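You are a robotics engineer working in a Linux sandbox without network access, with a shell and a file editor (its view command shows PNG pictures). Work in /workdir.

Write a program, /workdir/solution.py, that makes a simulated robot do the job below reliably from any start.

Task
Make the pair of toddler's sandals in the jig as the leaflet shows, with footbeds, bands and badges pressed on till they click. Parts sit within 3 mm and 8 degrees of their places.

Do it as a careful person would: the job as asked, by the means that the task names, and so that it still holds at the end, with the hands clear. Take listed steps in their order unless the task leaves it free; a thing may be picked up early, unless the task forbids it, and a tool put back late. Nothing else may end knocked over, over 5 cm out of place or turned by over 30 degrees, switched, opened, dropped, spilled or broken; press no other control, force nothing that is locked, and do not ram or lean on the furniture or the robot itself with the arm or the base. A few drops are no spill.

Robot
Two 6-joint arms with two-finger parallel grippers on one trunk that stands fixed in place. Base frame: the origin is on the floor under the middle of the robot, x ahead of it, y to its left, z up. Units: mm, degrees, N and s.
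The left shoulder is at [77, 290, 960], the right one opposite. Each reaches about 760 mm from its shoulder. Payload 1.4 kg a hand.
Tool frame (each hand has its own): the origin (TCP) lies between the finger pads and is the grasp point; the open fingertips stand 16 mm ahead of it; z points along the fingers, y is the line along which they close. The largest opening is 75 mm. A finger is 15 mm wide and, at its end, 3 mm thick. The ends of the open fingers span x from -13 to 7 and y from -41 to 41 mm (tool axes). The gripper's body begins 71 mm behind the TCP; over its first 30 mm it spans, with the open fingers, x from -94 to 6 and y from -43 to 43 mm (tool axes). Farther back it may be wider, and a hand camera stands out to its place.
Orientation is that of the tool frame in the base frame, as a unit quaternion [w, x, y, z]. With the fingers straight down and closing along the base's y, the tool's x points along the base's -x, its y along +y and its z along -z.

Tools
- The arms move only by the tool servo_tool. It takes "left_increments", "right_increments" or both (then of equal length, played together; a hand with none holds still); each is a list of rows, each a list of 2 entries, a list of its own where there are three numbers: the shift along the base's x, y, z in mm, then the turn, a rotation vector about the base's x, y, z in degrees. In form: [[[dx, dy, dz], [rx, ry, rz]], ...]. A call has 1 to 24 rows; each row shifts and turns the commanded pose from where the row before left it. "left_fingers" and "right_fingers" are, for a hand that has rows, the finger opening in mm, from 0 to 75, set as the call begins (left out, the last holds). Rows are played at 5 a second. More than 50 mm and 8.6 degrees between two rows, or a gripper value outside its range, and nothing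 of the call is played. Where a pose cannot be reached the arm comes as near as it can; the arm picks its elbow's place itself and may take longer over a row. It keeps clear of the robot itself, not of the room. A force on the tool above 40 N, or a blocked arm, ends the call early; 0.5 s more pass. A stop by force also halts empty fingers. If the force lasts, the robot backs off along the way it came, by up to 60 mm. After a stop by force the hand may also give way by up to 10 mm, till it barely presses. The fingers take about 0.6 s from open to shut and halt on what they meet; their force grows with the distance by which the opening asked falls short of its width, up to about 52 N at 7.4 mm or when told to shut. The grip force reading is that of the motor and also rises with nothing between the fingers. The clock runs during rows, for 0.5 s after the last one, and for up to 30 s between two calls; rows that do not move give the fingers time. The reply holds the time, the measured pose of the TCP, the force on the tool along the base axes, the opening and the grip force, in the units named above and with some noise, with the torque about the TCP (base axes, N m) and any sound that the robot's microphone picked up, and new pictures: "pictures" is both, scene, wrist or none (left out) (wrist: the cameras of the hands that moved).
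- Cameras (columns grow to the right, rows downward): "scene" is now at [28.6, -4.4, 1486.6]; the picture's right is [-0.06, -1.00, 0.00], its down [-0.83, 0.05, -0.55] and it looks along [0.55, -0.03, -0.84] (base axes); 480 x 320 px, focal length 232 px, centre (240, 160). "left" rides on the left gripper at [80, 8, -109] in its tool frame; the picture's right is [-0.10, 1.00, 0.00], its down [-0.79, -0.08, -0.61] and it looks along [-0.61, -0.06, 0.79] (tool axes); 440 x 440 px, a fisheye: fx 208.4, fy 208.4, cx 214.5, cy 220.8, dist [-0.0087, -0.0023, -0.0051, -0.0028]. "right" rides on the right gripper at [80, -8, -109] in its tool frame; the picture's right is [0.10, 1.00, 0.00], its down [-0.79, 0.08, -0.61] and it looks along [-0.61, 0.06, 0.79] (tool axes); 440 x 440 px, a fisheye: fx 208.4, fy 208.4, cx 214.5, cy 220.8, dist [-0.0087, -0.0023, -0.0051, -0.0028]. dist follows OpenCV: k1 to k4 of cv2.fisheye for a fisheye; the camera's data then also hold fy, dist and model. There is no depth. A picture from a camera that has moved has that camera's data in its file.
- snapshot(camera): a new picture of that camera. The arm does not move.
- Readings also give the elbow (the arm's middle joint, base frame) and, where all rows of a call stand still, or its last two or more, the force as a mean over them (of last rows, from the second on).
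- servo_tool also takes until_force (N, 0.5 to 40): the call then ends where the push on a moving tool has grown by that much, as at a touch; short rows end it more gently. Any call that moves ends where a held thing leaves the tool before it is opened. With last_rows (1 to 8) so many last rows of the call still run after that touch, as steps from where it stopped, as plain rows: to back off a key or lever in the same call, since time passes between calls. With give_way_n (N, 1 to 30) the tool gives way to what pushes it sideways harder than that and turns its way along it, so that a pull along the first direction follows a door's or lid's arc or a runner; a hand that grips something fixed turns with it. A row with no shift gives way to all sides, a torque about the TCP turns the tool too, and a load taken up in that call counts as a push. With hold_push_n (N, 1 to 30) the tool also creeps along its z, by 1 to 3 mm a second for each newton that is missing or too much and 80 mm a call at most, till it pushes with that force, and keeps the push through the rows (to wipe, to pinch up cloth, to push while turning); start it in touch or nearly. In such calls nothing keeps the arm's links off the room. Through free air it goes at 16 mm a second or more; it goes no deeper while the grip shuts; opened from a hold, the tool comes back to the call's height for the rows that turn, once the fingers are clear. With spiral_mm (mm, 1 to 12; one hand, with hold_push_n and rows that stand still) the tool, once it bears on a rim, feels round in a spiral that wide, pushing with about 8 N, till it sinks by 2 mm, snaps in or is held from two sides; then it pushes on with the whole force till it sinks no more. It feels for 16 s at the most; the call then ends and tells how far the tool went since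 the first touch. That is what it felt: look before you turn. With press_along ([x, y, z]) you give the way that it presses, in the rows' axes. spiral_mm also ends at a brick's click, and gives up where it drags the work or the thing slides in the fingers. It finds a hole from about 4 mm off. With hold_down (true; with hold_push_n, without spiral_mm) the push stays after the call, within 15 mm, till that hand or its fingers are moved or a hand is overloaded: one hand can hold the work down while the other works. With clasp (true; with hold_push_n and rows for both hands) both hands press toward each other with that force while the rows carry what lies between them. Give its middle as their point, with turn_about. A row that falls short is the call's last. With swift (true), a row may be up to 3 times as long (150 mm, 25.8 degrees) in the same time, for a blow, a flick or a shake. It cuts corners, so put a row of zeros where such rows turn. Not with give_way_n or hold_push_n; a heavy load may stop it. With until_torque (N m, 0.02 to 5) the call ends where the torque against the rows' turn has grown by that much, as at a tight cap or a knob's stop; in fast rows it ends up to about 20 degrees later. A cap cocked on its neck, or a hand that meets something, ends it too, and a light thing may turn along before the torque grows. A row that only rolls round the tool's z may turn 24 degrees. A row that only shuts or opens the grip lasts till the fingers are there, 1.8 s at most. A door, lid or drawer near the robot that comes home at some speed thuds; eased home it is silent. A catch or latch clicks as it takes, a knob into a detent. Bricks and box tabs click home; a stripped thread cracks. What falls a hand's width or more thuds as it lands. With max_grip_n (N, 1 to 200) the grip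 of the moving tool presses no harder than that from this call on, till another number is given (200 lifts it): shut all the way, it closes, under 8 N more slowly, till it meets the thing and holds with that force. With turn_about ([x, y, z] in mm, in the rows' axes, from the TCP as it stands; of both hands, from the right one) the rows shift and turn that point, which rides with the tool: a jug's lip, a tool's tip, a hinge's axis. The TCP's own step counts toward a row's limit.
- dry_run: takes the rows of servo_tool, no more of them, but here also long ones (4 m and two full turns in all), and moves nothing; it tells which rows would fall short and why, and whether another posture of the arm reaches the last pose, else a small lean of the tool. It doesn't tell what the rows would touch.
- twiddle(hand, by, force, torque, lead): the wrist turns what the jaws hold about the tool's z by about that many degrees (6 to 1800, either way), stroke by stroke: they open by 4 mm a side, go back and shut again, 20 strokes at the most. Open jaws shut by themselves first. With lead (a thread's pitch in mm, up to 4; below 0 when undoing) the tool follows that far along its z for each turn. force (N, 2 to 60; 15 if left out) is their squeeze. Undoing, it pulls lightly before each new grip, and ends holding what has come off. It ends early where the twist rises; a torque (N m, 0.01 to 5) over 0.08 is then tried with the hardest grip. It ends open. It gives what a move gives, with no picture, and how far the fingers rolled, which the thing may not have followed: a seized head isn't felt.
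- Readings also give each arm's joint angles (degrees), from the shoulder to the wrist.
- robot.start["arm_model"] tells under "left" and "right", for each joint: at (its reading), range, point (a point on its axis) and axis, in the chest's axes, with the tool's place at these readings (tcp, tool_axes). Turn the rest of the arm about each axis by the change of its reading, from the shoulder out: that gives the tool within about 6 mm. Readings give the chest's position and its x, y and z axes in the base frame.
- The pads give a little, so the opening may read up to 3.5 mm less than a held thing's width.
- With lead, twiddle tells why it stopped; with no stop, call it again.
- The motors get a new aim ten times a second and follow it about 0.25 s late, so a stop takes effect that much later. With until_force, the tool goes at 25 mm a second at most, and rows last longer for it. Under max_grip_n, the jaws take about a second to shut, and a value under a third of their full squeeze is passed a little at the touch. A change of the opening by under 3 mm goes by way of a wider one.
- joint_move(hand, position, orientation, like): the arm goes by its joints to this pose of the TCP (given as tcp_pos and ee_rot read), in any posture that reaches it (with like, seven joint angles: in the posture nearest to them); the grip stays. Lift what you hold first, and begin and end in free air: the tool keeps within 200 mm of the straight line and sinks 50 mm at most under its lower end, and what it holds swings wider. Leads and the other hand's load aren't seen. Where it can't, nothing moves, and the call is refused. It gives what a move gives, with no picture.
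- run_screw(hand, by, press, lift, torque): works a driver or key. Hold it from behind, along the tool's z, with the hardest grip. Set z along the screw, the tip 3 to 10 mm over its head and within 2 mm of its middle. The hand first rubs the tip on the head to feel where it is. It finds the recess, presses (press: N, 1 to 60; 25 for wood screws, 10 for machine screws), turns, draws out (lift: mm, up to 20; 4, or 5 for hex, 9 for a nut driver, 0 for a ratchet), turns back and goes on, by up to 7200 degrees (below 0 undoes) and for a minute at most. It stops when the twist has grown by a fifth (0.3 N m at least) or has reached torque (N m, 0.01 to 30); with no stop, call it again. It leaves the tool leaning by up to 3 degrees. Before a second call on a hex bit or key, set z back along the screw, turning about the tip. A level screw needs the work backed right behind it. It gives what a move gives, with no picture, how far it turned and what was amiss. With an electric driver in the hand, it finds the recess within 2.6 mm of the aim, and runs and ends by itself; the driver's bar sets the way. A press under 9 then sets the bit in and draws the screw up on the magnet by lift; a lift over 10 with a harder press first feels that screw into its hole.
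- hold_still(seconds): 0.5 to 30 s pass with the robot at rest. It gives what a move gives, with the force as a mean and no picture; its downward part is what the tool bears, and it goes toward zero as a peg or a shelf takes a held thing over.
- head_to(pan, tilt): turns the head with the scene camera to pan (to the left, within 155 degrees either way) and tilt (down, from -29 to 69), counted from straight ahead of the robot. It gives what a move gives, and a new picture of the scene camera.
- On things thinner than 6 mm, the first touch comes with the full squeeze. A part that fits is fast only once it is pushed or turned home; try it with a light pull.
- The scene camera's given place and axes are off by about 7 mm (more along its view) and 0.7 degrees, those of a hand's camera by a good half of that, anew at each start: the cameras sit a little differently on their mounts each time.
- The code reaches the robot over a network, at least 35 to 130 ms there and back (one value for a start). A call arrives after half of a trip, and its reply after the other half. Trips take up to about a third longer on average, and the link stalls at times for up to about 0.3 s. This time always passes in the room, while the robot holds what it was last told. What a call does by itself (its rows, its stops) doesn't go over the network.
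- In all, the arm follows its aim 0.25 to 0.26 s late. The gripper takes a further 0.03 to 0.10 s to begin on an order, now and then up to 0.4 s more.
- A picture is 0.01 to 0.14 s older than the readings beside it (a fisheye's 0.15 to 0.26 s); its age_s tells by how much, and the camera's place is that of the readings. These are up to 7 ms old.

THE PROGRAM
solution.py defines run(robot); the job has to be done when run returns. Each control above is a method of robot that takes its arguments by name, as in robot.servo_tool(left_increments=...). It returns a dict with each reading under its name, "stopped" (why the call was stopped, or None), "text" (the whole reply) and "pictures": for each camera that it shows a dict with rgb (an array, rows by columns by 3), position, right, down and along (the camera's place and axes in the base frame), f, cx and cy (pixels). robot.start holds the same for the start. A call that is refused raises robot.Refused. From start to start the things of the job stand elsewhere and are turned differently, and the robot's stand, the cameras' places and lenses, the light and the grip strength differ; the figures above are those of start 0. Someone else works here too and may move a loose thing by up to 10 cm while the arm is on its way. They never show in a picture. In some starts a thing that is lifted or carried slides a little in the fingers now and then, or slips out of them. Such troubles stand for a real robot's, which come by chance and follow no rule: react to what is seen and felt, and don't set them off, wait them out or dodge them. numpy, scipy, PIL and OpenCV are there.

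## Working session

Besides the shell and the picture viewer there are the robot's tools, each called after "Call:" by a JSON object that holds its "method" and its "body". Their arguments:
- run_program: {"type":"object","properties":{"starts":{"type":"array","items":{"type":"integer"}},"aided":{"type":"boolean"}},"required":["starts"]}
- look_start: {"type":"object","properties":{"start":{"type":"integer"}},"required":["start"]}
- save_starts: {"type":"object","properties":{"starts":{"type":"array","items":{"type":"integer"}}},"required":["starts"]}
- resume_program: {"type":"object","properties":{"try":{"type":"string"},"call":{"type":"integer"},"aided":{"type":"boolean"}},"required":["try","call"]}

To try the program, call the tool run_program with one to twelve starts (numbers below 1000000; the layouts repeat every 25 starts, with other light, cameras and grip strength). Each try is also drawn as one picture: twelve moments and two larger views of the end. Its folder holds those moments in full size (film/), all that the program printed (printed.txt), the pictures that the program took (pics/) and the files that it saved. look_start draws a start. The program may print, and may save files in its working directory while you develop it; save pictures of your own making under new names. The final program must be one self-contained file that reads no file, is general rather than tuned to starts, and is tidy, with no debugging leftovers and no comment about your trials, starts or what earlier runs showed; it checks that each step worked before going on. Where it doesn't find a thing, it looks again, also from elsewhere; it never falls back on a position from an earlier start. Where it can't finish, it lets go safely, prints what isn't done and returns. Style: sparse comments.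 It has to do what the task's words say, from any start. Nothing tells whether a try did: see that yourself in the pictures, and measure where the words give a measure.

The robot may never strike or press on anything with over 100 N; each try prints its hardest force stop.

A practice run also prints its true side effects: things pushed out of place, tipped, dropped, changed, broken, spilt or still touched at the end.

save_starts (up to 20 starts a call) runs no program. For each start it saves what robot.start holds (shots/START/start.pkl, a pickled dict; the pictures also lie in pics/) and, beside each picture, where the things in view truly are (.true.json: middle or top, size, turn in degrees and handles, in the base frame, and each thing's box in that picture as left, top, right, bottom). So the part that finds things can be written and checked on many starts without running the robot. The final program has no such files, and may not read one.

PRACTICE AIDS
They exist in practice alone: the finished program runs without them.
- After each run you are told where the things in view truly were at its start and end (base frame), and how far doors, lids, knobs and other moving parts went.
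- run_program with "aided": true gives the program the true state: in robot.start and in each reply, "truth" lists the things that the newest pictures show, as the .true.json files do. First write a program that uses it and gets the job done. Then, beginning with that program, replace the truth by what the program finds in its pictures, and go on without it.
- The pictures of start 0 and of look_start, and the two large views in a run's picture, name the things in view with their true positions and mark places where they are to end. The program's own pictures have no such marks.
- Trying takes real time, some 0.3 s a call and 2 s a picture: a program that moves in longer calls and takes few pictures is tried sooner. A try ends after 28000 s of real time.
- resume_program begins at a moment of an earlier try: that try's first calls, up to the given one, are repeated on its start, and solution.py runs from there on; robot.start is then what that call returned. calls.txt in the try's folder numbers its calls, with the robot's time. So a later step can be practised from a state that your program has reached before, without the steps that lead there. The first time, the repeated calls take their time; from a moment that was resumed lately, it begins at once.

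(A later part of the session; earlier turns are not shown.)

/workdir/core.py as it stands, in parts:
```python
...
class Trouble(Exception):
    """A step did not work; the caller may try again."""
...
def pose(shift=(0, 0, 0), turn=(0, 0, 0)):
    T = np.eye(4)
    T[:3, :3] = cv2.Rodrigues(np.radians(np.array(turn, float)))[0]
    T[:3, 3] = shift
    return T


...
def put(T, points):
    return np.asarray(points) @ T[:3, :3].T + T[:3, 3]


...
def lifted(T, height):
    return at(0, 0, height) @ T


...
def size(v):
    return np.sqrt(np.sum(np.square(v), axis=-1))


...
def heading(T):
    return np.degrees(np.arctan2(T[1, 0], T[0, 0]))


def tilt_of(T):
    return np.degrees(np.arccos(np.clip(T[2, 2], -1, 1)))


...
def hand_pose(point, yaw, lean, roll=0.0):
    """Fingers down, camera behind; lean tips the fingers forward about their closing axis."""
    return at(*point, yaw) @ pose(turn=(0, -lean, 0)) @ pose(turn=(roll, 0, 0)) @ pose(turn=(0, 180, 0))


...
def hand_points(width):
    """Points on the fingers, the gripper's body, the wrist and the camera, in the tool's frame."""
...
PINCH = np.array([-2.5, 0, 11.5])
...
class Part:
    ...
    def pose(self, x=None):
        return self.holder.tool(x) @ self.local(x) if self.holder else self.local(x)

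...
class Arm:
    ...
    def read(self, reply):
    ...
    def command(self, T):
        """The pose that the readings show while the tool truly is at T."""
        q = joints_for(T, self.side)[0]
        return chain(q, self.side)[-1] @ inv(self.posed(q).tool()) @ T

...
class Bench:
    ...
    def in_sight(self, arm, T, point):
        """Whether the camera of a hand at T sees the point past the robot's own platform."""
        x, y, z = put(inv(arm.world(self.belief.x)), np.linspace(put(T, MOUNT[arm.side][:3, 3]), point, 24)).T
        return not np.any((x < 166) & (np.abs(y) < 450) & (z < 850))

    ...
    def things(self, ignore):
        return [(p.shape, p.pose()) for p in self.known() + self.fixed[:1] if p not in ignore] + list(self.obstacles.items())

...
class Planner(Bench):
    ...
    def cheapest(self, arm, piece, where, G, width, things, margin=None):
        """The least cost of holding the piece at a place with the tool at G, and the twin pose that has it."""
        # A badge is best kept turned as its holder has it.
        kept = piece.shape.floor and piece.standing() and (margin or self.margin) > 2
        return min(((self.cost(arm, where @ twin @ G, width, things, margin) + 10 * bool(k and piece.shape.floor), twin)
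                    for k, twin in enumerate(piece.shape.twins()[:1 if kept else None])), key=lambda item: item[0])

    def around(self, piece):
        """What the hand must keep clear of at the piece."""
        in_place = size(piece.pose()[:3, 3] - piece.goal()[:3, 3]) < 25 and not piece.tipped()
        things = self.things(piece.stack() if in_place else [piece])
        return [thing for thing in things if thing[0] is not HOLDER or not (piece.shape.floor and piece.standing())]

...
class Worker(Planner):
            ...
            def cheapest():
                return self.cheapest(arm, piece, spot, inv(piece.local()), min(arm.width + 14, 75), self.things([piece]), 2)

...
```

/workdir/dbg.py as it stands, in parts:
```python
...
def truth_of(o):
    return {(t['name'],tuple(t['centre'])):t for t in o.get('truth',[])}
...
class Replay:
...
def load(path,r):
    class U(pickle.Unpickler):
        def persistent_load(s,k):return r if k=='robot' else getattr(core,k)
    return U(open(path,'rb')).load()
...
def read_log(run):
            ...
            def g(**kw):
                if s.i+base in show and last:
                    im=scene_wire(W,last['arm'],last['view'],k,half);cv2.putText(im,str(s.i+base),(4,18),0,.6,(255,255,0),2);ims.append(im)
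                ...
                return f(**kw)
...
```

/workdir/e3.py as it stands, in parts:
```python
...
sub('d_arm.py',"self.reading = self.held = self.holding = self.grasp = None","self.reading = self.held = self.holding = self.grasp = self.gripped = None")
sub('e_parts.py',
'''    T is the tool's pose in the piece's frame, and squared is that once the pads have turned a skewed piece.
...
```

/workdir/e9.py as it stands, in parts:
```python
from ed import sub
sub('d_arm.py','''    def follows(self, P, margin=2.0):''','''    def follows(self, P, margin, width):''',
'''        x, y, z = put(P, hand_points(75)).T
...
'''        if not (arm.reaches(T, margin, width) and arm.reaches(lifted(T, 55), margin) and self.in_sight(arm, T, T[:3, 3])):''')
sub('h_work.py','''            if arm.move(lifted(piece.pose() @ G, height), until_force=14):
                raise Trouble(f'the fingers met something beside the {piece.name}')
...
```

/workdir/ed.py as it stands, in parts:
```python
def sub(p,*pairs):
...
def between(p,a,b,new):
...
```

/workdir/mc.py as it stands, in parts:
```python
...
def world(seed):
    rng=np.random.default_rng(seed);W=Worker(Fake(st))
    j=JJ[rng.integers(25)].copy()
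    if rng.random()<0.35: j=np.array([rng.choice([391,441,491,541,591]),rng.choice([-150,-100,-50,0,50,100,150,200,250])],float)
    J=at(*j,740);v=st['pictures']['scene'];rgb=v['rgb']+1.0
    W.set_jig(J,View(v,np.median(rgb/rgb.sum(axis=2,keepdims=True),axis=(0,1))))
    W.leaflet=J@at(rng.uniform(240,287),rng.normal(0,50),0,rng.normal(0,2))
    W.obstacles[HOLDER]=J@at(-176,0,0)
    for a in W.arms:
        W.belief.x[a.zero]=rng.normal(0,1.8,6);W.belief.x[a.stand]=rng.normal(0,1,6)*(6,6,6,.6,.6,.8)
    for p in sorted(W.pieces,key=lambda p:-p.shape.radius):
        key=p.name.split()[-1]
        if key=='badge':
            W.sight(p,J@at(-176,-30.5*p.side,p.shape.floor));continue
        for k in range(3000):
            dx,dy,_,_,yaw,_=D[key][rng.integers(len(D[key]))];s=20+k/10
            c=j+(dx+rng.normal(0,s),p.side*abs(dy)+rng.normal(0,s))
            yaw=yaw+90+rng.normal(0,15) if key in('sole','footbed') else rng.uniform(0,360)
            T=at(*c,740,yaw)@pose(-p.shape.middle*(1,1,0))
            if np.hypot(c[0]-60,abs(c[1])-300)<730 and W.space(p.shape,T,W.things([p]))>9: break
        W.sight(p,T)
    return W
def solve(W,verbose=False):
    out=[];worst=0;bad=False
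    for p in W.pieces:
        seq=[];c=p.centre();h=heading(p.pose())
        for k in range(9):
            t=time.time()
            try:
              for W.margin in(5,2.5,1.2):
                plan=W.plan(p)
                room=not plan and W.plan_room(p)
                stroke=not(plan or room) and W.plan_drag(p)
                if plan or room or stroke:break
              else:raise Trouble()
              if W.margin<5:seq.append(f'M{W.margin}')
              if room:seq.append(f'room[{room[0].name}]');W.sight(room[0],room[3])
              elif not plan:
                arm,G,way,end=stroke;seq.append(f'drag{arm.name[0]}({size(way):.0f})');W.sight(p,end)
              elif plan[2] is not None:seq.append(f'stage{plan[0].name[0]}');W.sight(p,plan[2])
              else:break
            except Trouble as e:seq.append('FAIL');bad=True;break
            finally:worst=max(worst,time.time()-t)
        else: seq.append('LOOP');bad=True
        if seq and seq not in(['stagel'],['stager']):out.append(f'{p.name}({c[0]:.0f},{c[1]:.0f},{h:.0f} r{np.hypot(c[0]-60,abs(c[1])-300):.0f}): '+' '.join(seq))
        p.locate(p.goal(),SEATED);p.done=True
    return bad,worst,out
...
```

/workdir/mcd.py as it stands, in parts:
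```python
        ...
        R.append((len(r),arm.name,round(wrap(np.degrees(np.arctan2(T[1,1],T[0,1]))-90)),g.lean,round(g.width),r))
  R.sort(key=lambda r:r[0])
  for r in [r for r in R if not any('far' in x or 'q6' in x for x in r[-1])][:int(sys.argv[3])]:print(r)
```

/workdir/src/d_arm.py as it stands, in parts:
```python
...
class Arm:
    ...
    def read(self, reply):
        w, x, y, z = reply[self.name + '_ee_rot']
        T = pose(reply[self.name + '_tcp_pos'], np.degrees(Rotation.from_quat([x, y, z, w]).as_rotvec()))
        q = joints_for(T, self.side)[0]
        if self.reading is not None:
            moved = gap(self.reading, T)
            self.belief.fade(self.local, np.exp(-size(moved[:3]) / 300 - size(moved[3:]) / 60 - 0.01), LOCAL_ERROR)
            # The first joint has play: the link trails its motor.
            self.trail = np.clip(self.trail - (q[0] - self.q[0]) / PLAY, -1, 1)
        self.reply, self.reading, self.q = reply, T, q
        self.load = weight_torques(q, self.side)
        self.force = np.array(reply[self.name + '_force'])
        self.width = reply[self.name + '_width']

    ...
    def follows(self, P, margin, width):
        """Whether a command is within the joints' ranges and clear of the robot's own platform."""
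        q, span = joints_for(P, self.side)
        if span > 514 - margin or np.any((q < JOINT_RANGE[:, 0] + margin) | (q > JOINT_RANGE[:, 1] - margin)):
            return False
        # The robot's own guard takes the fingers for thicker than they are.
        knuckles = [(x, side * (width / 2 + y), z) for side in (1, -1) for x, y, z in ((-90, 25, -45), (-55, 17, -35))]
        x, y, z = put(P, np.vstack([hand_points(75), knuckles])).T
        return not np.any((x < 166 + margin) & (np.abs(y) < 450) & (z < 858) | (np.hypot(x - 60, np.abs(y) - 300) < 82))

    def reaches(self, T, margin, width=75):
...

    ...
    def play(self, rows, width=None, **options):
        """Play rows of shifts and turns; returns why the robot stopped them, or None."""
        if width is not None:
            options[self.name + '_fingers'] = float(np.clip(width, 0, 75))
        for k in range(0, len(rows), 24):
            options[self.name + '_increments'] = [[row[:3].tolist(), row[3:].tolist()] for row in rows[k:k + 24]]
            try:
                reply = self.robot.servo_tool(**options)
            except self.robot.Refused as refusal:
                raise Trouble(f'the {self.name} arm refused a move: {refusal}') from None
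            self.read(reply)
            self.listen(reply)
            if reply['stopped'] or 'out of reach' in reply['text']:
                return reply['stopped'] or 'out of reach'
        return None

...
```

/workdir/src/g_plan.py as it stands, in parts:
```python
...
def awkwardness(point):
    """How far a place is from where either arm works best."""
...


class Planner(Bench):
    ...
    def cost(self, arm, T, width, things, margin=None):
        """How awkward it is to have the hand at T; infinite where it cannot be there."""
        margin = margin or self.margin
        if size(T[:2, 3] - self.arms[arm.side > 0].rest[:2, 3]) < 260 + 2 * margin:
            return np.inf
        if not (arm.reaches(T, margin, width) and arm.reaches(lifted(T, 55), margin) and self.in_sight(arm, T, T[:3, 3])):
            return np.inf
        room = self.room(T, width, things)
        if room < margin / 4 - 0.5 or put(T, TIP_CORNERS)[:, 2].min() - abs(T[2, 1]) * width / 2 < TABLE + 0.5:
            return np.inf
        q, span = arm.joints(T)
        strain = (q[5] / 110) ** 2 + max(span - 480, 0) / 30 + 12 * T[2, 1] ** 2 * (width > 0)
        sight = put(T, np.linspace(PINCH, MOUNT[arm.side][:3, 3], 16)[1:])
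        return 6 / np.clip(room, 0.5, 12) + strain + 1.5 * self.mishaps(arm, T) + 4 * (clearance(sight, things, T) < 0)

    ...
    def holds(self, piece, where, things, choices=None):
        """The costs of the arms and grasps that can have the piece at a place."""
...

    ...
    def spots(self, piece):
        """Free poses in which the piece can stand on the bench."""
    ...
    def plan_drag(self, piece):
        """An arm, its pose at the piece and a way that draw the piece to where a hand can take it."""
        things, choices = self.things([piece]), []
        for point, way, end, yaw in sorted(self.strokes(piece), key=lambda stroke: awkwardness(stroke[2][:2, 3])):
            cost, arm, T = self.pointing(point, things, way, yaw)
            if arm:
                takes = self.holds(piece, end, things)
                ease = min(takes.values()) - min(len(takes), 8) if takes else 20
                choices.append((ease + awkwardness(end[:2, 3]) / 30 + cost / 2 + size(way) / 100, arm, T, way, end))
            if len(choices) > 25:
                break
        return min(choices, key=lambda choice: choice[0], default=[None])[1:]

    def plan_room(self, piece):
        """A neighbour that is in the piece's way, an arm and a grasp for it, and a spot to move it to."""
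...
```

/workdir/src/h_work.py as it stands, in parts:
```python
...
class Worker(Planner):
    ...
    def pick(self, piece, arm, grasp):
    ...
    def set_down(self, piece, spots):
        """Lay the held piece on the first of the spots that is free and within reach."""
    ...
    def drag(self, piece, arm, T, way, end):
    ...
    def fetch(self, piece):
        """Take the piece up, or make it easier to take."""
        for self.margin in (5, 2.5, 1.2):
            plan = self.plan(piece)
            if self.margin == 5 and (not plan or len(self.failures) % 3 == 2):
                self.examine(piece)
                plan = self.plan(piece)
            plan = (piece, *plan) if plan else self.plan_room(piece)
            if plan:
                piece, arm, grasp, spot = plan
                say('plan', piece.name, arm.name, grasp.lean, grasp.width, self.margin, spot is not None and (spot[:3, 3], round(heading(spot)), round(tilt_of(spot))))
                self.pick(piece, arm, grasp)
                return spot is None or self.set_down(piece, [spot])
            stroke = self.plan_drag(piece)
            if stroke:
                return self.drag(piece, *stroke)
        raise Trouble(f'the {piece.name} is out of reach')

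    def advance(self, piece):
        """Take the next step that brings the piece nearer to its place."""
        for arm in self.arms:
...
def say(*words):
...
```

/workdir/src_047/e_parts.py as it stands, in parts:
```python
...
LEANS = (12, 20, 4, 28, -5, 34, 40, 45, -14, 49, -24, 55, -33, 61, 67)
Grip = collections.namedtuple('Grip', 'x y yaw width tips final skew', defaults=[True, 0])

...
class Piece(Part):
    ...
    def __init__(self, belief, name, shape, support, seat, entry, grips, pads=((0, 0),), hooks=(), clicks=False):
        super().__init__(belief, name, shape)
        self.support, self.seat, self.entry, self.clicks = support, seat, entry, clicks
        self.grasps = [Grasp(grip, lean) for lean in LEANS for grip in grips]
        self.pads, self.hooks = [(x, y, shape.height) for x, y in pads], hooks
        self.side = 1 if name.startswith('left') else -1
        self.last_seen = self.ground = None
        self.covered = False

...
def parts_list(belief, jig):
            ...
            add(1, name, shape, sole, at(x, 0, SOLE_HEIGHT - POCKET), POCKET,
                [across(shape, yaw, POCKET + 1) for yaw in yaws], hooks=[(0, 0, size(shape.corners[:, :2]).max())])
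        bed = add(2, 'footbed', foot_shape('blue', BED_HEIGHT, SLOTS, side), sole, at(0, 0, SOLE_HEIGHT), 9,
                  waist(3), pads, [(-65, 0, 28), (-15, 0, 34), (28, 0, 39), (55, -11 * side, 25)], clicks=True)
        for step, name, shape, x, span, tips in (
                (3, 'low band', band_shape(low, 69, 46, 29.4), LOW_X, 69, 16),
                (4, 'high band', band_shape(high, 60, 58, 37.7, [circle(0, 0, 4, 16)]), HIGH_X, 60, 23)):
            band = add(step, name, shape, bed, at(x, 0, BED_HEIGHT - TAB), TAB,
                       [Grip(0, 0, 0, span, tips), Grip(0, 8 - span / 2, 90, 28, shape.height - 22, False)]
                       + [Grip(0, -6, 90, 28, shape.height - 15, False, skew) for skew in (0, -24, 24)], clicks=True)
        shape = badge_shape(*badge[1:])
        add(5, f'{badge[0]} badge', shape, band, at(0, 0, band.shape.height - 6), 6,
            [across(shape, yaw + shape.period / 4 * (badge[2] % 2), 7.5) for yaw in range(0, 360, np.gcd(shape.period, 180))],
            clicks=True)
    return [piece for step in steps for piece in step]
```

```bash
cd /workdir; export OMP_NUM_THREADS=1; cp core.py core_053.py; (timeout 1700 python3 mc.py 200 400 > mc_c.txt 2>&1 &); timeout 1700 python3 mc.py 400 600 > mc_d.txt 2>&1; cat mc_c.txt mc_d.txt | wc -l; grep -h BAD mc_c.txt mc_d.txt | cut -c1-300
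```

```text
Still running in the background as job /tmp/bash_jobs.1000/f86b8e312cd2 (pid 17236).
```

```bash
cd /workdir; cat /tmp/bash_jobs.1000/f86b8e312cd2/stdout; cat mc_?.txt | awk '{print $3,$4}' | tr -d '[' | awk '{print $1}' | sort | uniq -c;  cat mc_?.txt | grep -o "worst [0-9]*" | awk '$2>20' | sort | uniq -c
```

```text
228
239 BAD [391. -50.] 47s worst 29s left light module(179,71,-58 r259): FAIL | left squeaker(196,127,-162 r220): FAIL | right low band(193,-165,164 r189): FAIL | left star badge(215,-81,0 r268): M1.2
241 BAD [541.  -0.] 12s worst 3s left light module(738,423,154 r689): FAIL
254 BAD [ 391. -100.] 47s worst 29s left light module(193,161,127 r192): FAIL | left squeaker(173,57,-121 r268): FAIL | right light module(193,-413,65 r174): FAIL | left low band(201,266,136 r145): FAIL
259 BAD [541.  -0.] 28s worst 2s left light module(715,469,-152 r676): room[left footbed] room[left footbed] room[left footbed] room[left footbed] room[left footbed] room[left footbed] room[left footbed] room[left footbed] room[left footbed] LOOP
272 BAD [441.  50.] 32s worst 23s left squeaker(226,243,-34 r176): FAIL | right footbed(651,-322,-104 r591): dragr(102)
284 BAD [541. 200.] 34s worst 14s right squeaker(744,-145,-123 r701): dragr(107) stager | right heel cushion(742,-57,135 r724): FAIL
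292 BAD [591. -50.] 25s worst 9s right heel cushion(682,-550,71 r671): M2.5 room[right high band] dragr(107) | right low band(760,-435,26 r713): FAIL
303 BAD [441.  -0.] 36s worst 25s left squeaker(224,372,-176 r179): FAIL
509 BAD [591. -50.] 11s worst 5s right low band(703,-513,-52 r677): FAIL
     30 391.
     86 441.
     94 491.
     51 541.
     43 591.
      1 worst 23
      1 worst 24
      1 worst 25
      3 worst 29
```

```bash
cd /workdir; export OMP_NUM_THREADS=1; sed -i 's/R.sort(key=lambda r:r\[0\])/R.sort(key=lambda r:r[0]-sum("plat" in x for x in r[-1])*0.8)/' mcd.py; (python3 mcd.py 272 "left squeaker" 8; python3 mcd.py 303 "left squeaker" 8; python3 mcd.py 509 "right low band" 8) > o1.txt 2>&1 & (python3 mcd.py 292 "right low band" 6;  python3 mcd.py 241 "left light module" 6; python3 mcd.py 259 "left light module" 6;python3 mcd.py 284 "right heel cushion" 4) > o2.txt 2>&1; wait; cat o1.txt o2.txt
```

```text
takes 0 [('left low band', array([324., 231.]))]
(4, 'left', 86, 12, 16, ['plat34:136', 'plat75:115', 'upplat34:148', 'upplat75:127'])
(4, 'left', 86, 20, 16, ['plat34:136', 'plat75:115', 'upplat34:147', 'upplat75:127'])
(4, 'left', -124, 20, 16, ['plat34:126', 'plat75:119', 'upplat34:153', 'upplat75:137'])
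(4, 'left', 26, -14, 16, ['plat34:157', 'plat75:148', 'upplat34:161', 'upplat75:153'])
(4, 'left', 41, -14, 16, ['plat34:154', 'plat75:141', 'upplat34:158', 'upplat75:145'])
(4, 'left', -79, -14, 16, ['plat34:146', 'plat75:125', 'upplat34:155', 'upplat75:136'])
(4, 'left', -64, -14, 16, ['plat34:149', 'plat75:131', 'upplat34:158', 'upplat75:142'])
(4, 'left', 26, -24, 16, ['plat34:158', 'plat75:149', 'upplat34:162', 'upplat75:153'])
takes 0 [('left high band', array([297., 358.]))]
(4, 'left', 64, -14, 16, ['plat34:141', 'plat75:122', 'upplat34:149', 'upplat75:130'])
(4, 'left', 79, -14, 16, ['plat34:139', 'plat75:119', 'upplat34:144', 'upplat75:128'])
(4, 'left', 19, -24, 16, ['plat34:153', 'plat75:144', 'upplat34:155', 'upplat75:146'])
(4, 'left', 34, -24, 16, ['plat34:152', 'plat75:138', 'upplat34:155', 'upplat75:141'])
(4, 'left', 49, -24, 16, ['plat34:153', 'plat75:136', 'upplat34:155', 'upplat75:138'])
(4, 'left', 64, -24, 16, ['plat34:147', 'plat75:127', 'upplat34:154', 'upplat75:134'])
(4, 'left', 79, -24, 16, ['plat34:142', 'plat75:122', 'upplat34:145', 'upplat75:131'])
(4, 'left', 94, -24, 16, ['plat34:121', 'plat75:119', 'upplat34:123', 'upplat75:123'])
takes 0 []
(1, 'right', -52, 55, 69, ['upspan515'])
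(1, 'right', 14, 55, 28, ['room-6'])
(1, 'right', -52, 61, 69, ['room-8'])
(1, 'right', 14, 61, 28, ['room-9'])
(1, 'right', -52, 67, 69, ['room-23'])
(1, 'right', 14, 67, 28, ['room-9'])
(2, 'right', -52, 45, 69, ['span541', 'upspan547'])
(2, 'right', 14, 45, 28, ['span538', 'upspan545'])
takes 0 []
(1, 'right', -40, 67, 28, ['room-8'])
(2, 'right', -40, 55, 28, ['span537', 'upspan540'])
(2, 'right', -40, 61, 28, ['span521', 'upspan522'])
(3, 'right', 26, 61, 69, ['span539', 'upspan539', 'room-8'])
(3, 'right', 26, 67, 69, ['span527', 'upspan525', 'room-23'])
takes 0 [('left squeaker', array([694., 402.]))]
(1, 'left', -26, 55, 30, ['room-1'])
(1, 'left', -26, 61, 30, ['room-16'])
(1, 'left', -26, 67, 30, ['room-31'])
(2, 'left', -26, 49, 30, ['span526', 'upspan530'])
(3, 'left', 64, 67, 22, ['span531', 'upspan530', 'room-31'])
takes 1 [('left footbed', array([630., 392.]))]
(0, 'left', 28, 45, 30, [])
(1, 'left', 28, 49, 30, ['room-0'])
(1, 'left', 28, 55, 30, ['room-7'])
(1, 'left', 28, 61, 30, ['room-16'])
(1, 'left', 28, 67, 30, ['room-31'])
(2, 'left', 28, 40, 30, ['span527', 'upspan531'])
takes 0 [('right footbed', array([628., -76.]))]
(1, 'right', 15, 61, 25, ['room-16'])
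(1, 'right', 30, 61, 25, ['room-16'])
(1, 'right', 0, 67, 25, ['room-31'])
(1, 'right', 15, 67, 25, ['room-31'])
```

```bash
cd /workdir; export OMP_NUM_THREADS=1; sed -n 86,110p dbg.py; cat > errs.py <<'E'
from dbg import *
import glob
np.set_printoptions(suppress=True,precision=0,linewidth=150)
for d in sorted(glob.glob('runs/046_start*')):
    L=[];f=open(d+'/log.pk','rb')
    try:
        while 1:L.append(pickle.load(f))
    except Exception:pass
    known={};out=[]
    for n,k,r in L:
        if not isinstance(r,dict):continue
        for t in truth_of(r) if r.get('truth') else []: known[t['name'],round(t['centre'][0]/30),round(t['centre'][1]/30)]=t
        for a in('left','right'):
            if n=='servo_tool' and k.get(a+'_fingers')==0 and 10<r[a+'_width']<32 and r[a+'_tcp_pos'][2]<790:
                w,x,y,z=r[a+'_ee_rot'];T=pose(r[a+'_tcp_pos'],np.degrees(Rotation.from_quat([x,y,z,w]).as_rotvec()));p=put(T,PINCH)
                C=[np.array(t['centre']) for t in known.values() if any(s in t['name'] for s in('squeak','cushion','light mod','badge'))]
                c=min(C,key=lambda c:size(c-p));out.append(f'{a[0]}{c[0]:.0f}:{(p-c)[:2]}')
    print(d[-3:],' '.join(out))
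E
python3 errs.py
```

```text
            E=visible_edges(view,p.shape,p.pose(),arm.solids()+[(o.shape,o.pose()) for o in W.known() if o is not p])
            if len(E[0]):items.append((put(p.pose(),E[0]),(255,255,0) if p.holder else (255,0,255)))
    return wire(view,items,k,half)
def read_log(run):
    import re
    d=glob.glob(f'/workdir/runs/{run}*' if '_' not in run else f'/workdir/runs/{run}'.replace('_','_start') if 'start' not in run else f'/workdir/runs/{run}')[0]
    if os.path.exists(d+'/log.pkl'):L=pickle.load(open(d+'/log.pkl','rb'))
    else:
        L=[];f=open(d+'/log.pk','rb')
        try:
            while 1:L.append(pickle.load(f))
        except (EOFError,pickle.UnpicklingError):pass
    read_log.dir=d
    return L,int(re.search(r'checkpoint (\d+)',open(d+'/out.txt').read())[1]) if L[0][2].get('time_s',1)>0 else 0
def replay(run,ck,until,show=(),k=4,half=70,cols=3,step=None):
    """re-run the present code on a log from a checkpoint; overlays at the listed calls"""
    import re
    L,base=read_log(run);d=read_log.dir
    ims=[];last={}
    class R(Replay):
        def __getattr__(s,n):
            f=Replay.__getattr__(s,n)
            def g(**kw):
                if s.i+base in show and last:
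                    im=scene_wire(W,last['arm'],last['view'],k,half);cv2.putText(im,str(s.i+base),(4,18),0,.6,(255,255,0),2);ims.append(im)Traceback (most recent call last):
  File "/workdir/errs.py", line 12, in <module>
    for t in truth_of(r) if r.get('truth') else []: known[t['name'],round(t['centre'][0]/30),round(t['centre'][1]/30)]=t
                                                          ~^^^^^^^^
TypeError: tuple indices must be integers or slices, not str
```

```bash
cd /workdir; export OMP_NUM_THREADS=1; sed -n 40,42p dbg.py; python3 - <<'E'
from dbg import *
L,_=read_log('046_357');t=L[0][2]['truth'];print(type(t), str(t)[:400])
E
sed -i "s/for t in truth_of(r) if r.get('truth') else \[\]:/for t in (r.get('truth') or []):/" errs.py; python3 errs.py
```

```text
def truth_of(o):
    return {(t['name'],tuple(t['centre'])):t for t in o.get('truth',[])}
def report(B,start):
<class 'list'> [{'name': 'left sandal sole', 'centre': [206.0, 135.0, 752.0], 'size': [78.0, 173.0, 25.0], 'yaw': 8.0, 'tilt': 0, 'foot_top_z': [740.0, 765.0]}, {'name': 'heel cushion', 'centre': [255.0, 284.0, 748.0], 'size': [26.0, 26.0, 16.0], 'yaw': -93.0, 'tilt': 0, 'foot_top_z': [740.0, 756.0]}, {'name': 'squeaker', 'centre': [416.0, 252.0, 748.0], 'size': [16.0, 16.0, 16.0], 'yaw': -61.0, 'tilt': 0, 'foot
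357 l344:[  2. -15.] l416:[ 4. -3.] l254:[ 3. -3.] r533:[ 1. -2.] r585:[ 0. -2.] r489:[-2. -5.] r216:[-5.  6.] r215:[-4.  7.]
359 l287:[-1.  0.] r297:[-5. 30.] l246:[3. 3.] r264:[ 2. 20.] r298:[5. 8.] r517:[ -1. -20.] r264:[-2. 26.] r264:[-5. 29.]
367 l583:[1. 4.] l308:[5. 3.] l311:[2. 0.] r602:[ 2. -2.] r307:[-1. -5.] r469:[ 1. -3.] l266:[-7. -5.] r266:[-5. 10.]
371 l358:[-1.  0.] l590:[ 2. -7.] l586:[ 3. -4.] l586:[ 3. -5.] l588:[ 2. -5.] l587:[ 1. -5.] r309:[3. 2.] r298:[-2.  8.] r553:[ 5. -4.] r554:[ 4. -3.] r554:[ 1. -3.] l315:[-1. 18.] r315:[-3.  9.]
373 l436:[-1. -0.] l358:[ 1. -1.] l565:[ 0. -1.] r552:[13.  8.] r479:[3. 8.] r308:[-2.  4.] l315:[-2. -2.] r315:[  7. -23.]
374 l449:[ 1. -0.] l452:[1. 0.] l486:[-0. -1.] l706:[ 1. -2.] l454:[-1.  1.] r389:[-4.  2.] r400:[-1. -1.] r453:[-2. -0.] r452:[267.  40.] l415:[ 7. -3.] r414:[3. 3.]
376 l615:[-7. 12.] l421:[-0. 14.] l637:[6. 4.] l443:[-1. 17.] l361:[ -3. -23.] l595:[  6. -13.] l595:[  7. -15.] l589:[  7. -12.] l589:[  8. -12.] l315:[ 5. -9.] l315:[ 2. -4.]
377 l433:[ 2. 11.] l260:[ 2. -6.] l549:[3. 8.] l549:[0. 9.] r288:[-4.  6.] l265:[ -9. -19.] r248:[ 1. -0.] l265:[ -9. -21.] r265:[-5.  4.]
378 l373:[3. 1.] l509:[1. 0.] l655:[0. 0.] l655:[ 0. -3.] r350:[ -1. -10.] r356:[ 0. -4.] r282:[ -0. -11.] r266:[-5. 12.] r264:[-5. 15.]
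382 l344:[  2. -14.] l416:[ 2. -2.] l255:[ 3. -4.] r533:[1. 0.] r584:[ 1. -1.] r489:[-1. -4.] l253:[-3. 59.] r215:[4. 6.] r215:[-2.  7.]
396 l358:[0. 1.] l590:[ 3. -4.] l585:[ 2. -5.] r309:[3. 2.] r298:[-2.  8.] r554:[ 2. -2.] l314:[ 1. 18.] r315:[-5.  9.]
398 l436:[-0.  1.] l358:[1. 1.] l566:[ 1. -2.] l568:[ 0. -2.] l568:[-1. -2.] r551:[12.  7.] r480:[2. 9.] r308:[-3.  4.] l314:[-2. -4.] r315:[  6. -23.]
```

```bash
cd /workdir; export OMP_NUM_THREADS=1; grep -n "def awkwardness" -A6 core.py; python3 - <<'E'
s=open('mc.py').read()
s=s.replace("""    for p in sorted(W.pieces""","""        a.pivot=J
        Ts=[hand_pose((x,a.side*y,760),0,12) for x in(240,450,650) for y in(100,400)]
        W.belief.x[a.stand[:3]]+=np.mean([a.command(T)[:3,3]-T[:3,3] for T in Ts[:2]+Ts],axis=0)+rng.normal(0,1,3)*(3,10,4)
    for p in sorted(W.pieces""")
s=s.replace("<730 and","<730 and c[0]>198 and")
s=s.replace("""        for k in range(9):
""","""        W.margin=5;around=W.around(p)
        easy=not p.shape.floor and any(W.cheapest(a,p,p.pose(),g.T,g.opening,around)[0]<np.inf for g in p.grasps for a in W.arms[::p.side][:1])
        for k in range(0 if easy else 9):
""").replace("else: seq.append('LOOP');bad=True","else:\n            if not easy:seq.append('LOOP');bad=True")
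s=s.replace("else:raise Trouble()","""else:
                room=getattr(W,'plan_clearing',lambda p:None)(p);seq.append('clear')
                if not room:raise Trouble()""")
open('mc.py','w').write(s)
E
(timeout 570 python3 mc.py 1000 1400 > mc_e.txt 2>&1 &); timeout 570 python3 mc.py 1400 1800 > mc_f.txt 2>&1; cat mc_e.txt mc_f.txt | wc -l; grep -h "BAD\|Error" mc_e.txt mc_f.txt | cut -c1-260
```

```text
1556:def awkwardness(point):
1557-    """How far a place is from where either arm works best."""
1558-    return abs(np.hypot(point[0] - 60, abs(point[1]) - 300) - 385)
1559-
1560-
1561-class Planner(Bench):
1562-    """Chooses arms, grasps and spots."""
325
1003 BAD [391. -50.] 7s worst 5s left light module(205,410,-64 r182): clear FAIL
1018 BAD [541.  -0.] 20s worst 18s left heel cushion(761,387,139 r706): clear FAIL | right light module(733,-351,-100 r675): room[right footbed] stager
1046 BAD [591. -50.] 3s worst 2s right light module(735,-522,-159 r710): dragr(47) clear FAIL
1056 BAD [591.   0.] 3s worst 2s left light module(767,439,-127 r721): clear FAIL
1061 BAD [591. -50.] 6s worst 4s right footbed(741,-443,28 r695): dragr(102) | left low band(764,164,-27 r717): clear FAIL
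1075 BAD [541.  -0.] 4s worst 3s right light module(718,-248,-95 r660): clear FAIL
1100 BAD [391.   0.] 6s worst 5s right light module(198,-392,54 r166): clear FAIL
1105 BAD [591. -50.] 10s worst 6s left footbed(758,311,-118 r698): dragl(42) clear FAIL
1401 BAD [541. -50.] 39s worst 4s left sole(746,350,-157 r688): dragl(42) dragl(42) dragl(42) dragl(42) dragl(42) dragl(42) dragl(42) dragl(42) dragl(42) LOOP | left light module(701,416,127 r652): dragl(107) stagel | right light module(730,-385,176 r675): roo
1426 BAD [591. 150.] 1s worst 0s right low band(759,-110,-175 r724): clear FAIL
```

```bash
cd /workdir; export OMP_NUM_THREADS=1; cat > e10.py <<'E'
from ed import sub,between
between('g_plan.py','    def plan_room(self, piece):',None,'''    def plan_room(self, piece, anyway=False):
        """A neighbour that is in the piece's way, an arm and a grasp for it, and a spot to move it to.

        With anyway, it is enough that the neighbour lies close to the piece or to the lane by which a hand comes.
        """
        centre = piece.centre()[:2]
        lane = np.linspace(centre, centre + ((60, np.copysign(300, centre[1])) - centre) / 4, 4)
        loose = [p for p in self.known() if p is not piece and not p.done and not p.shape.floor]
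        for other in sorted(loose, key=lambda p: size(p.centre()[:2] - centre) + p.shape.radius)[:7]:
            here, other.base = other.base, None
            plan = not anyway and self.plan(piece)
            other.base = here
            close = anyway and size(lane - other.centre()[:2]).min() < other.shape.radius + 75
            takes = (plan or close) and self.holds(other, other.pose(), self.around(other))
            keep_free = np.vstack([lane, plan[2][:2, 3]]) if plan and plan[2] is not None else lane
            for spot in self.spots(other) if takes else ():
                if size(keep_free - spot[:2, 3]).min() > 170:
                    costs = self.holds(other, spot, self.things([other]), takes)
                    if costs and min(costs.values()) < 3:
                        return other, *min(costs, key=lambda choice: costs[choice] + takes[choice]), spot
        return None
''')
E
tail -c 900 src/g_plan.py; python3 e10.py; python3 build.py; sed -i "s/room=getattr(W,'plan_clearing',lambda p:None)(p)/W.margin=2.5;room=W.plan_room(p,True)/" mc.py; cat > mcl.py <<'E'
from mc import *
for s in map(int,sys.argv[1:]):
    W=world(s);t0=time.time();bad,worst,out=solve(W)
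    print(s,'BAD' if bad else 'ok',W.jig[:2,3].round(),f'{time.time()-t0:.0f}s worst {worst:.0f}s',' | '.join(out),flush=True)
E
python3 mcl.py 1003 1018 1046 1056 1061 > o1.txt 2>&1 & python3 mcl.py 1075 1100 1105 1401 1426 > o2.txt 2>&1; wait; cat o1.txt o2.txt
```

```text
e's way, an arm and a grasp for it, and a spot to move it to."""
        loose = [p for p in self.known() if p is not piece and not p.done and not p.shape.floor]
        for other in sorted(loose, key=lambda p: size(p.centre() - piece.centre()) + p.shape.radius)[:7]:
            here, other.base = other.base, None
            plan = self.plan(piece)
            other.base = here
            takes = plan and self.holds(other, other.pose(), self.around(other))
            for spot in self.spots(other) if takes else ():
                if min(size(spot[:2, 3] - T[:2, 3]) for T in (piece.pose(), plan[2]) if T is not None) > 170:
                    costs = self.holds(other, spot, self.things([other]), takes)
                    if costs and min(costs.values()) < 3:
                        return other, *min(costs, key=lambda choice: costs[choice] + takes[choice]), spot
        return None


1003 BAD [391. -50.] 7s worst 5s left light module(205,410,-64 r182): clear FAIL
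1018 ok [541.  -0.] 32s worst 18s left heel cushion(761,387,139 r706): clear M2.5 room[left low band] dragl(107) stagel | right light module(733,-351,-100 r675): room[right footbed] stager
1046 ok [591. -50.] 5s worst 2s right light module(735,-522,-159 r710): dragr(47) clear M2.5 room[right squeaker] dragr(107)
1056 ok [591.   0.] 8s worst 2s left light module(767,439,-127 r721): clear M2.5 room[left heel cushion] clear M2.5 room[left low band] dragl(107) dragl(107)
1061 BAD [591. -50.] 5s worst 4s right footbed(741,-443,28 r695): dragr(102) | left low band(764,164,-27 r717): clear FAIL
1075 ok [541.  -0.] 6s worst 3s right light module(718,-248,-95 r660): clear M2.5 room[right footbed] dragr(107)
1100 BAD [391.   0.] 19s worst 6s right light module(198,-392,54 r166): clear M2.5 room[right heel cushion] clear M2.5 room[right high band] clear FAIL
1105 ok [591. -50.] 19s worst 7s left footbed(758,311,-118 r698): dragl(42) clear M2.5 room[left high band] dragl(102) stagel
1401 BAD [541. -50.] 33s worst 4s left sole(746,350,-157 r688): dragl(42) dragl(42) dragl(42) dragl(42) dragl(42) dragl(42) dragl(42) dragl(42) dragl(42) LOOP | left light module(701,416,127 r652): dragl(107) stagel | right light module(730,-385,176 r675): room[right footbed] stager
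1426 BAD [591. 150.] 1s worst 1s right low band(759,-110,-175 r724): clear FAIL
```

```bash
cd /workdir; export OMP_NUM_THREADS=1; (python3 mcd.py 1061 "left low band" 8; python3 mcd.py 1426 "right low band" 8) > o1.txt 2>&1 & (python3 mcd.py 1003 "left light module" 10;  python3 mcd.py 1100 "right light module" 10) > o2.txt 2>&1; wait; cat o1.txt o2.txt; python3 - <<'E'
import pickle,numpy as np
D,J=pickle.load(open('dist.pk','rb'));np.set_printoptions(suppress=True,precision=0)
for k,v in D.items():
    v=np.array(v);print(k,v[v[:,2]>625][:,2:].tolist().__repr__()[:400]); print('   near',v[v[:,3]<240][:,2:].round().tolist())
E
```

```text
takes 0 []
(1, 'left', -27, 61, 69, ['room-8'])
(1, 'left', -27, 67, 69, ['room-23'])
(2, 'left', -27, 49, 69, ['span536', 'upspan538'])
(2, 'left', -27, 55, 69, ['span517', 'upspan517'])
takes 0 []
(1, 'right', 5, 61, 69, ['room-8'])
(1, 'right', 5, 67, 69, ['room-23'])
(2, 'right', 5, 55, 69, ['span527', 'upspan525'])
takes 0 []
(3, 'left', 116, 28, 30, ['plat48:146', 'plat75:143', 'upplat75:157'])
(3, 'left', 116, 34, 30, ['plat48:159', 'plat75:147', 'upplat75:159'])
(3, 'left', 116, 40, 30, ['plat48:163', 'plat75:151', 'upplat75:160'])
(3, 'left', -64, -33, 30, ['plat48:166', 'plat75:154', 'upplat75:157'])
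(4, 'left', 116, 20, 30, ['plat48:140', 'plat75:140', 'upplat48:167', 'upplat75:155'])
(4, 'left', -64, -14, 30, ['plat48:158', 'plat75:146', 'upplat48:166', 'upplat75:151'])
(4, 'left', -64, -24, 30, ['plat48:162', 'plat75:150', 'upplat48:166', 'upplat75:154'])
(1, 'left', 26, -24, 22, ['room-22'])
(1, 'left', 26, -33, 22, ['room-32'])
(5, 'left', -64, 12, 30, ['plat48:144', 'plat75:132', 'upplat48:152', 'upplat75:140', 'room-43'])
takes 0 [('right heel cushion', array([ 267., -398.])), ('right high band', array([ 255., -322.]))]
(2, 'right', -36, -24, 22, ['plat75:161', 'upplat75:160'])
(2, 'right', -36, -33, 22, ['plat75:160', 'upplat75:159'])
(4, 'right', -126, 12, 30, ['plat48:113', 'plat75:113', 'upplat48:150', 'upplat75:139'])
(4, 'right', -126, 20, 30, ['plat48:122', 'plat75:122', 'upplat48:160', 'upplat75:149'])
(4, 'right', -126, 4, 30, ['plat48:105', 'plat75:105', 'upplat48:145', 'upplat75:134'])
(4, 'right', -126, 28, 30, ['plat48:142', 'plat75:136', 'upplat48:164', 'upplat75:153'])
(4, 'right', -126, -5, 30, ['plat48:105', 'plat75:105', 'upplat48:131', 'upplat75:120'])
(4, 'right', -126, 34, 30, ['plat48:148', 'plat75:142', 'upplat48:166', 'upplat75:155'])
(4, 'right', -126, -14, 30, ['plat48:100', 'plat75:100', 'upplat48:125', 'upplat75:114'])
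(4, 'right', -126, -24, 30, ['plat48:103', 'plat75:103', 'upplat48:102', 'upplat75:102'])
sole [[681.5137562808252, 735.0, 88.0, 5.0]]
   near [[220.0, 206.0, 8.0, 7.0], [285.0, 231.0, 179.0, 16.0]]
cushion [[661.4000302388865, 679.0, 138.0, 8.0]]
   near []
squeaker []
   near [[225.0, 238.0, 78.0, 10.0], [176.0, 236.0, 115.0, 14.0]]
module [[727.9079612148778, 679.0, 120.0, 1.0], [671.6703060281882, 731.0, 90.0, 11.0]]
   near []
footbed [[712.3398065530242, 772.0, 175.0, 0.0], [635.651634151915, 693.0, -81.0, 22.0]]
   near []
band [[639.2307877441449, 650.0, -56.0, 1.0], [640.1249877953524, 664.0, -178.0, 8.0], [663.2721914870244, 717.0, -156.0, 11.0], [688.576066967187, 736.0, -44.0, 24.0]]
   near [[193.0, 238.0, -72.0, 3.0], [292.0, 223.0, 139.0, 7.0], [146.0, 202.0, -59.0, 7.0], [184.0, 237.0, -12.0, 18.0]]
```

```bash
cd /workdir; export OMP_NUM_THREADS=1; grep -n "Grip(" src/*.py | cut -c1-170; cat > e11.py <<'E'
from ed import sub
sub('e_parts.py',"""'x y yaw width tips final skew', defaults=[True, 0])""","""'x y yaw width tips final skew leans', defaults=[True, 0, LEANS])""",
"""for lean in LEANS for grip in grips]""","""for lean in LEANS for grip in grips if lean in grip.leans]""",
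"""                       [Grip(0, 0, 0, span, tips), Grip(0, 8 - span / 2, 90, 28, shape.height - 22, False)]
""","""                       [Grip(0, 0, 0, span, tips), Grip(0, 0, 0, span, tips + 10, False, leans=[61]),
                        Grip(0, 8 - span / 2, 90, 28, shape.height - 22, False)]
""")
sub('d_arm.py',"""        x, y, z = put(P, np.vstack([hand_points(75), knuckles])).T
        return not np.any((x < 166 + margin) &""","""        x, y, z = put(P, np.vstack([hand_points(75 if margin > 2 else round(width)), knuckles])).T
        return not np.any((x < 162 + 1.8 * margin) &""",
"""((-90, 25, -45), (-55, 17, -35))""","""((-90, 26, -45), (-55, 18, -35))""")
sub('g_plan.py',"""        if not (arm.reaches(T, margin, width) and arm.reaches(lifted(T, 55), margin) and self.in_sight(arm, T, T[:3, 3])):""",
"""        if not (all(arm.reaches(P, margin, width) for P in (T, lifted(T, 55))) and self.in_sight(arm, T, T[:3, 3])):""",
"""            if arm:
                takes = self.holds(piece, end, things)
                ease""","""            takes = arm and self.holds(piece, end, things)
            if takes or arm and awkwardness(end[:2, 3]) < awkwardness(piece.pose()[:2, 3]) - 10:
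                ease""")
sub('h_work.py',"""            plan = (piece, *plan) if plan else self.plan_room(piece)
            if plan:
                piece, arm, grasp, spot = plan
                self.pick(piece, arm, grasp)
                return spot is None or self.set_down(piece, [spot])
            stroke = self.plan_drag(piece)
            if stroke:
                return self.drag(piece, *stroke)
        raise Trouble(f'the {piece.name} is out of reach')
""","""            plan = (piece, *plan) if plan else self.plan_room(piece)
            if plan:
                break
            stroke = self.plan_drag(piece)
            if stroke:
                return self.drag(piece, *stroke)
        plan = plan or self.plan_room(piece, anyway=True)
        if not plan:
            raise Trouble(f'the {piece.name} is out of reach')
        piece, arm, grasp, spot = plan
        self.pick(piece, arm, grasp)
        return spot is None or self.set_down(piece, [spot])
""")
E
python3 e11.py; python3 final.py; sed -i "s/W.margin=2.5;room=W.plan_room(p,True)/room=W.plan_room(p,True)/" mc.py; python3 mcl.py 1003 1018 1046 1056 1061 > o1.txt 2>&1 & python3 mcl.py 1075 1100 1105 1401 1426 > o2.txt 2>&1; wait; cat o1.txt o2.txt
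```

```text
src/e_parts.py:65:            yield Grasp(Grip(0, 0, 0, np.ptp(corners @ level[:3, 1]), tips, False), lean, inv(T) @ level)
src/e_parts.py:79:    return Grip(*put(at(0, 0, 0, yaw), (x[np.abs(y) > y.max() - 0.05].mean(), 0, 0))[:2], yaw, np.ptp(y), tips)
src/e_parts.py:92:            return [Grip(-30, 0, yaw, 64.5, tips) for yaw in (0, 180)]
src/e_parts.py:107:                       [Grip(0, 0, 0, span, tips), Grip(0, 8 - span / 2, 90, 28, shape.height - 22, False)]
src/e_parts.py:108:                       + [Grip(0, -6, 90, 28, shape.height - 15, False, skew) for skew in (0, -24, 24)], clicks=True)
src/g_plan.py:64:        things, hands = self.things([piece]), [Grasp(Grip(0, 0, 0, 0, 4), lean).T for lean in (-32, 46)]
src/g_plan.py:75:            T = station @ Grasp(Grip(0, 0, 0, 0, 1), lean).T
unused ['_'] ['run']
long [] 2092
1003 ok [391. -50.] 6s worst 4s left light module(205,410,-64 r182): M1.2 stagel
1018 ok [541.  -0.] 32s worst 18s left heel cushion(761,387,139 r706): clear M1.2 room[left low band] dragl(107) stagel | right light module(733,-351,-100 r675): room[right footbed] stager
1046 ok [591. -50.] 5s worst 2s right light module(735,-522,-159 r710): dragr(47) clear M1.2 room[right squeaker] dragr(107)
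1056 ok [591.   0.] 8s worst 2s left light module(767,439,-127 r721): clear M1.2 room[left heel cushion] clear M1.2 room[left low band] dragl(107) dragl(107)
1061 ok [591. -50.] 5s worst 4s right footbed(741,-443,28 r695): dragr(102)
1075 ok [541.  -0.] 6s worst 3s right light module(718,-248,-95 r660): clear M1.2 room[right footbed] dragr(107)
1100 ok [391.   0.] 5s worst 4s right light module(198,-392,54 r166): M1.2
1105 ok [591. -50.] 23s worst 7s left footbed(758,311,-118 r698): M2.5 dragl(40) M2.5 dragl(40) M1.2 dragl(99) stagel
1401 ok [541. -50.] 66s worst 34s left sole(746,350,-157 r688): dragl(42) clear M1.2 room[left footbed] dragl(132) room[left heel cushion] stagel | left light module(701,416,127 r652): dragl(107) stagel | right light module(730,-385,176 r675): room[right footbed] stager
1426 ok [591. 150.] 2s worst 1s right low band(759,-110,-175 r724): M2.5 stagerTraceback (most recent call last):
  File "/workdir/e11.py", line 19, in <module>
    sub('h_work.py',"""            plan = (piece, *plan) if plan else self.plan_room(piece)
    ~~~^^^^^^^^^^^^^^^^^^^^^^^^^^^^^^^^^^^^^^^^^^^^^^^^^^^^^^^^^^^^^^^^^^^^^^^^^^^^^^^^^^^^
                if plan:
                ^^^^^^^^
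    ...<18 lines>...
            return spot is None or self.set_down(piece, [spot])
            ^^^^^^^^^^^^^^^^^^^^^^^^^^^^^^^^^^^^^^^^^^^^^^^^^^^
    """)
    ^^^^
  File "/workdir/ed.py", line 4, in sub
    assert a in s,(p,a);s=s.replace(a,b)
           ^^^^^^
AssertionError: ('/workdir/src/h_work.py', "            plan = (piece, *plan) if plan else self.plan_room(piece)\n            if plan:\n                piece, arm, grasp, spot = plan\n                self.pick(piece, arm, grasp)\n                return spot is None or self.set_down(piece, [spot])\n            stroke = self.plan_drag(piece)\n            if stroke:\n                return self.drag(piece, *stroke)\n        raise Trouble(f'the {piece.name} is out of reach')\n")
```

```bash
cd /workdir; export OMP_NUM_THREADS=1; grep -n "def fetch" -A22 src/h_work.py
```

```text
280:    def fetch(self, piece):
281-        """Take the piece up, or make it easier to take."""
282-        for self.margin in (5, 2.5, 1.2):
283-            plan = self.plan(piece)
284-            if self.margin == 5 and (not plan or len(self.failures) % 3 == 2):
285-                self.examine(piece)
286-                plan = self.plan(piece)
287-            plan = (piece, *plan) if plan else self.plan_room(piece)
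288-            if plan:
289-                piece, arm, grasp, spot = plan
290-                say('plan', piece.name, arm.name, grasp.lean, grasp.width, self.margin, spot is not None and (spot[:3, 3], round(heading(spot)), round(tilt_of(spot))))
291-                self.pick(piece, arm, grasp)
292-                return spot is None or self.set_down(piece, [spot])
293-            stroke = self.plan_drag(piece)
294-            if stroke:
295-                return self.drag(piece, *stroke)
296-        raise Trouble(f'the {piece.name} is out of reach')
297-
298-    def advance(self, piece):
299-        """Take the next step that brings the piece nearer to its place."""
300-        for arm in self.arms:
301-            if arm.held and not (arm.held is piece and piece.shape.floor and arm.grasp.final):
302-                self.put_aside(arm)
```

```bash
cd /workdir; export OMP_NUM_THREADS=1; cat > e12.py <<'E'
from ed import between
between('h_work.py',"""            if plan:
                piece, arm, grasp, spot = plan
""","""
    def advance(""","""            if plan:
                break
            stroke = self.plan_drag(piece)
            if stroke:
                return self.drag(piece, *stroke)
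        plan = plan or self.plan_room(piece, anyway=True)
        if not plan:
            raise Trouble(f'the {piece.name} is out of reach')
        piece, arm, grasp, spot = plan
        say('plan', piece.name, arm.name, grasp.lean, grasp.width, self.margin, spot is not None and (spot[:3, 3], round(heading(spot)), round(tilt_of(spot))))
        self.pick(piece, arm, grasp)
        return spot is None or self.set_down(piece, [spot])
""")
E
python3 e12.py; python3 final.py; (timeout 570 python3 mc.py 2000 2400 > mc_e.txt 2>&1 &); timeout 570 python3 mc.py 2400 2800 > mc_f.txt 2>&1; cat mc_e.txt mc_f.txt | wc -l; grep -h "BAD\|Error" mc_e.txt mc_f.txt | cut -c1-300
```

```text
unused ['_'] ['run']
long [] 2095
315
2066 BAD [541.  -0.] 6s worst 2s right light module(764,-347,170 r706): clear FAIL | right footbed(693,-384,-96 r639): dragr(102)
2103 BAD [541.  -0.] 4s worst 2s right light module(735,-436,56 r689): dragr(107) | left low band(777,403,-127 r725): clear FAIL
2462 BAD [391. -50.] 4s worst 2s right low band(200,-329,-52 r143): clear M1.2 room[right high band] clear FAIL
2513 BAD [391.  50.] 3s worst 2s left low band(206,411,142 r183): clear FAIL
2539 BAD [ 391. -100.] 12s worst 4s left squeaker(285,383,-98 r239): room[left high band] | right high band(205,-372,-27 r162): clear FAIL | left star badge(215,-132,0 r229): M1.2 | right flower badge(215,-70,0 r277): M1.2
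```

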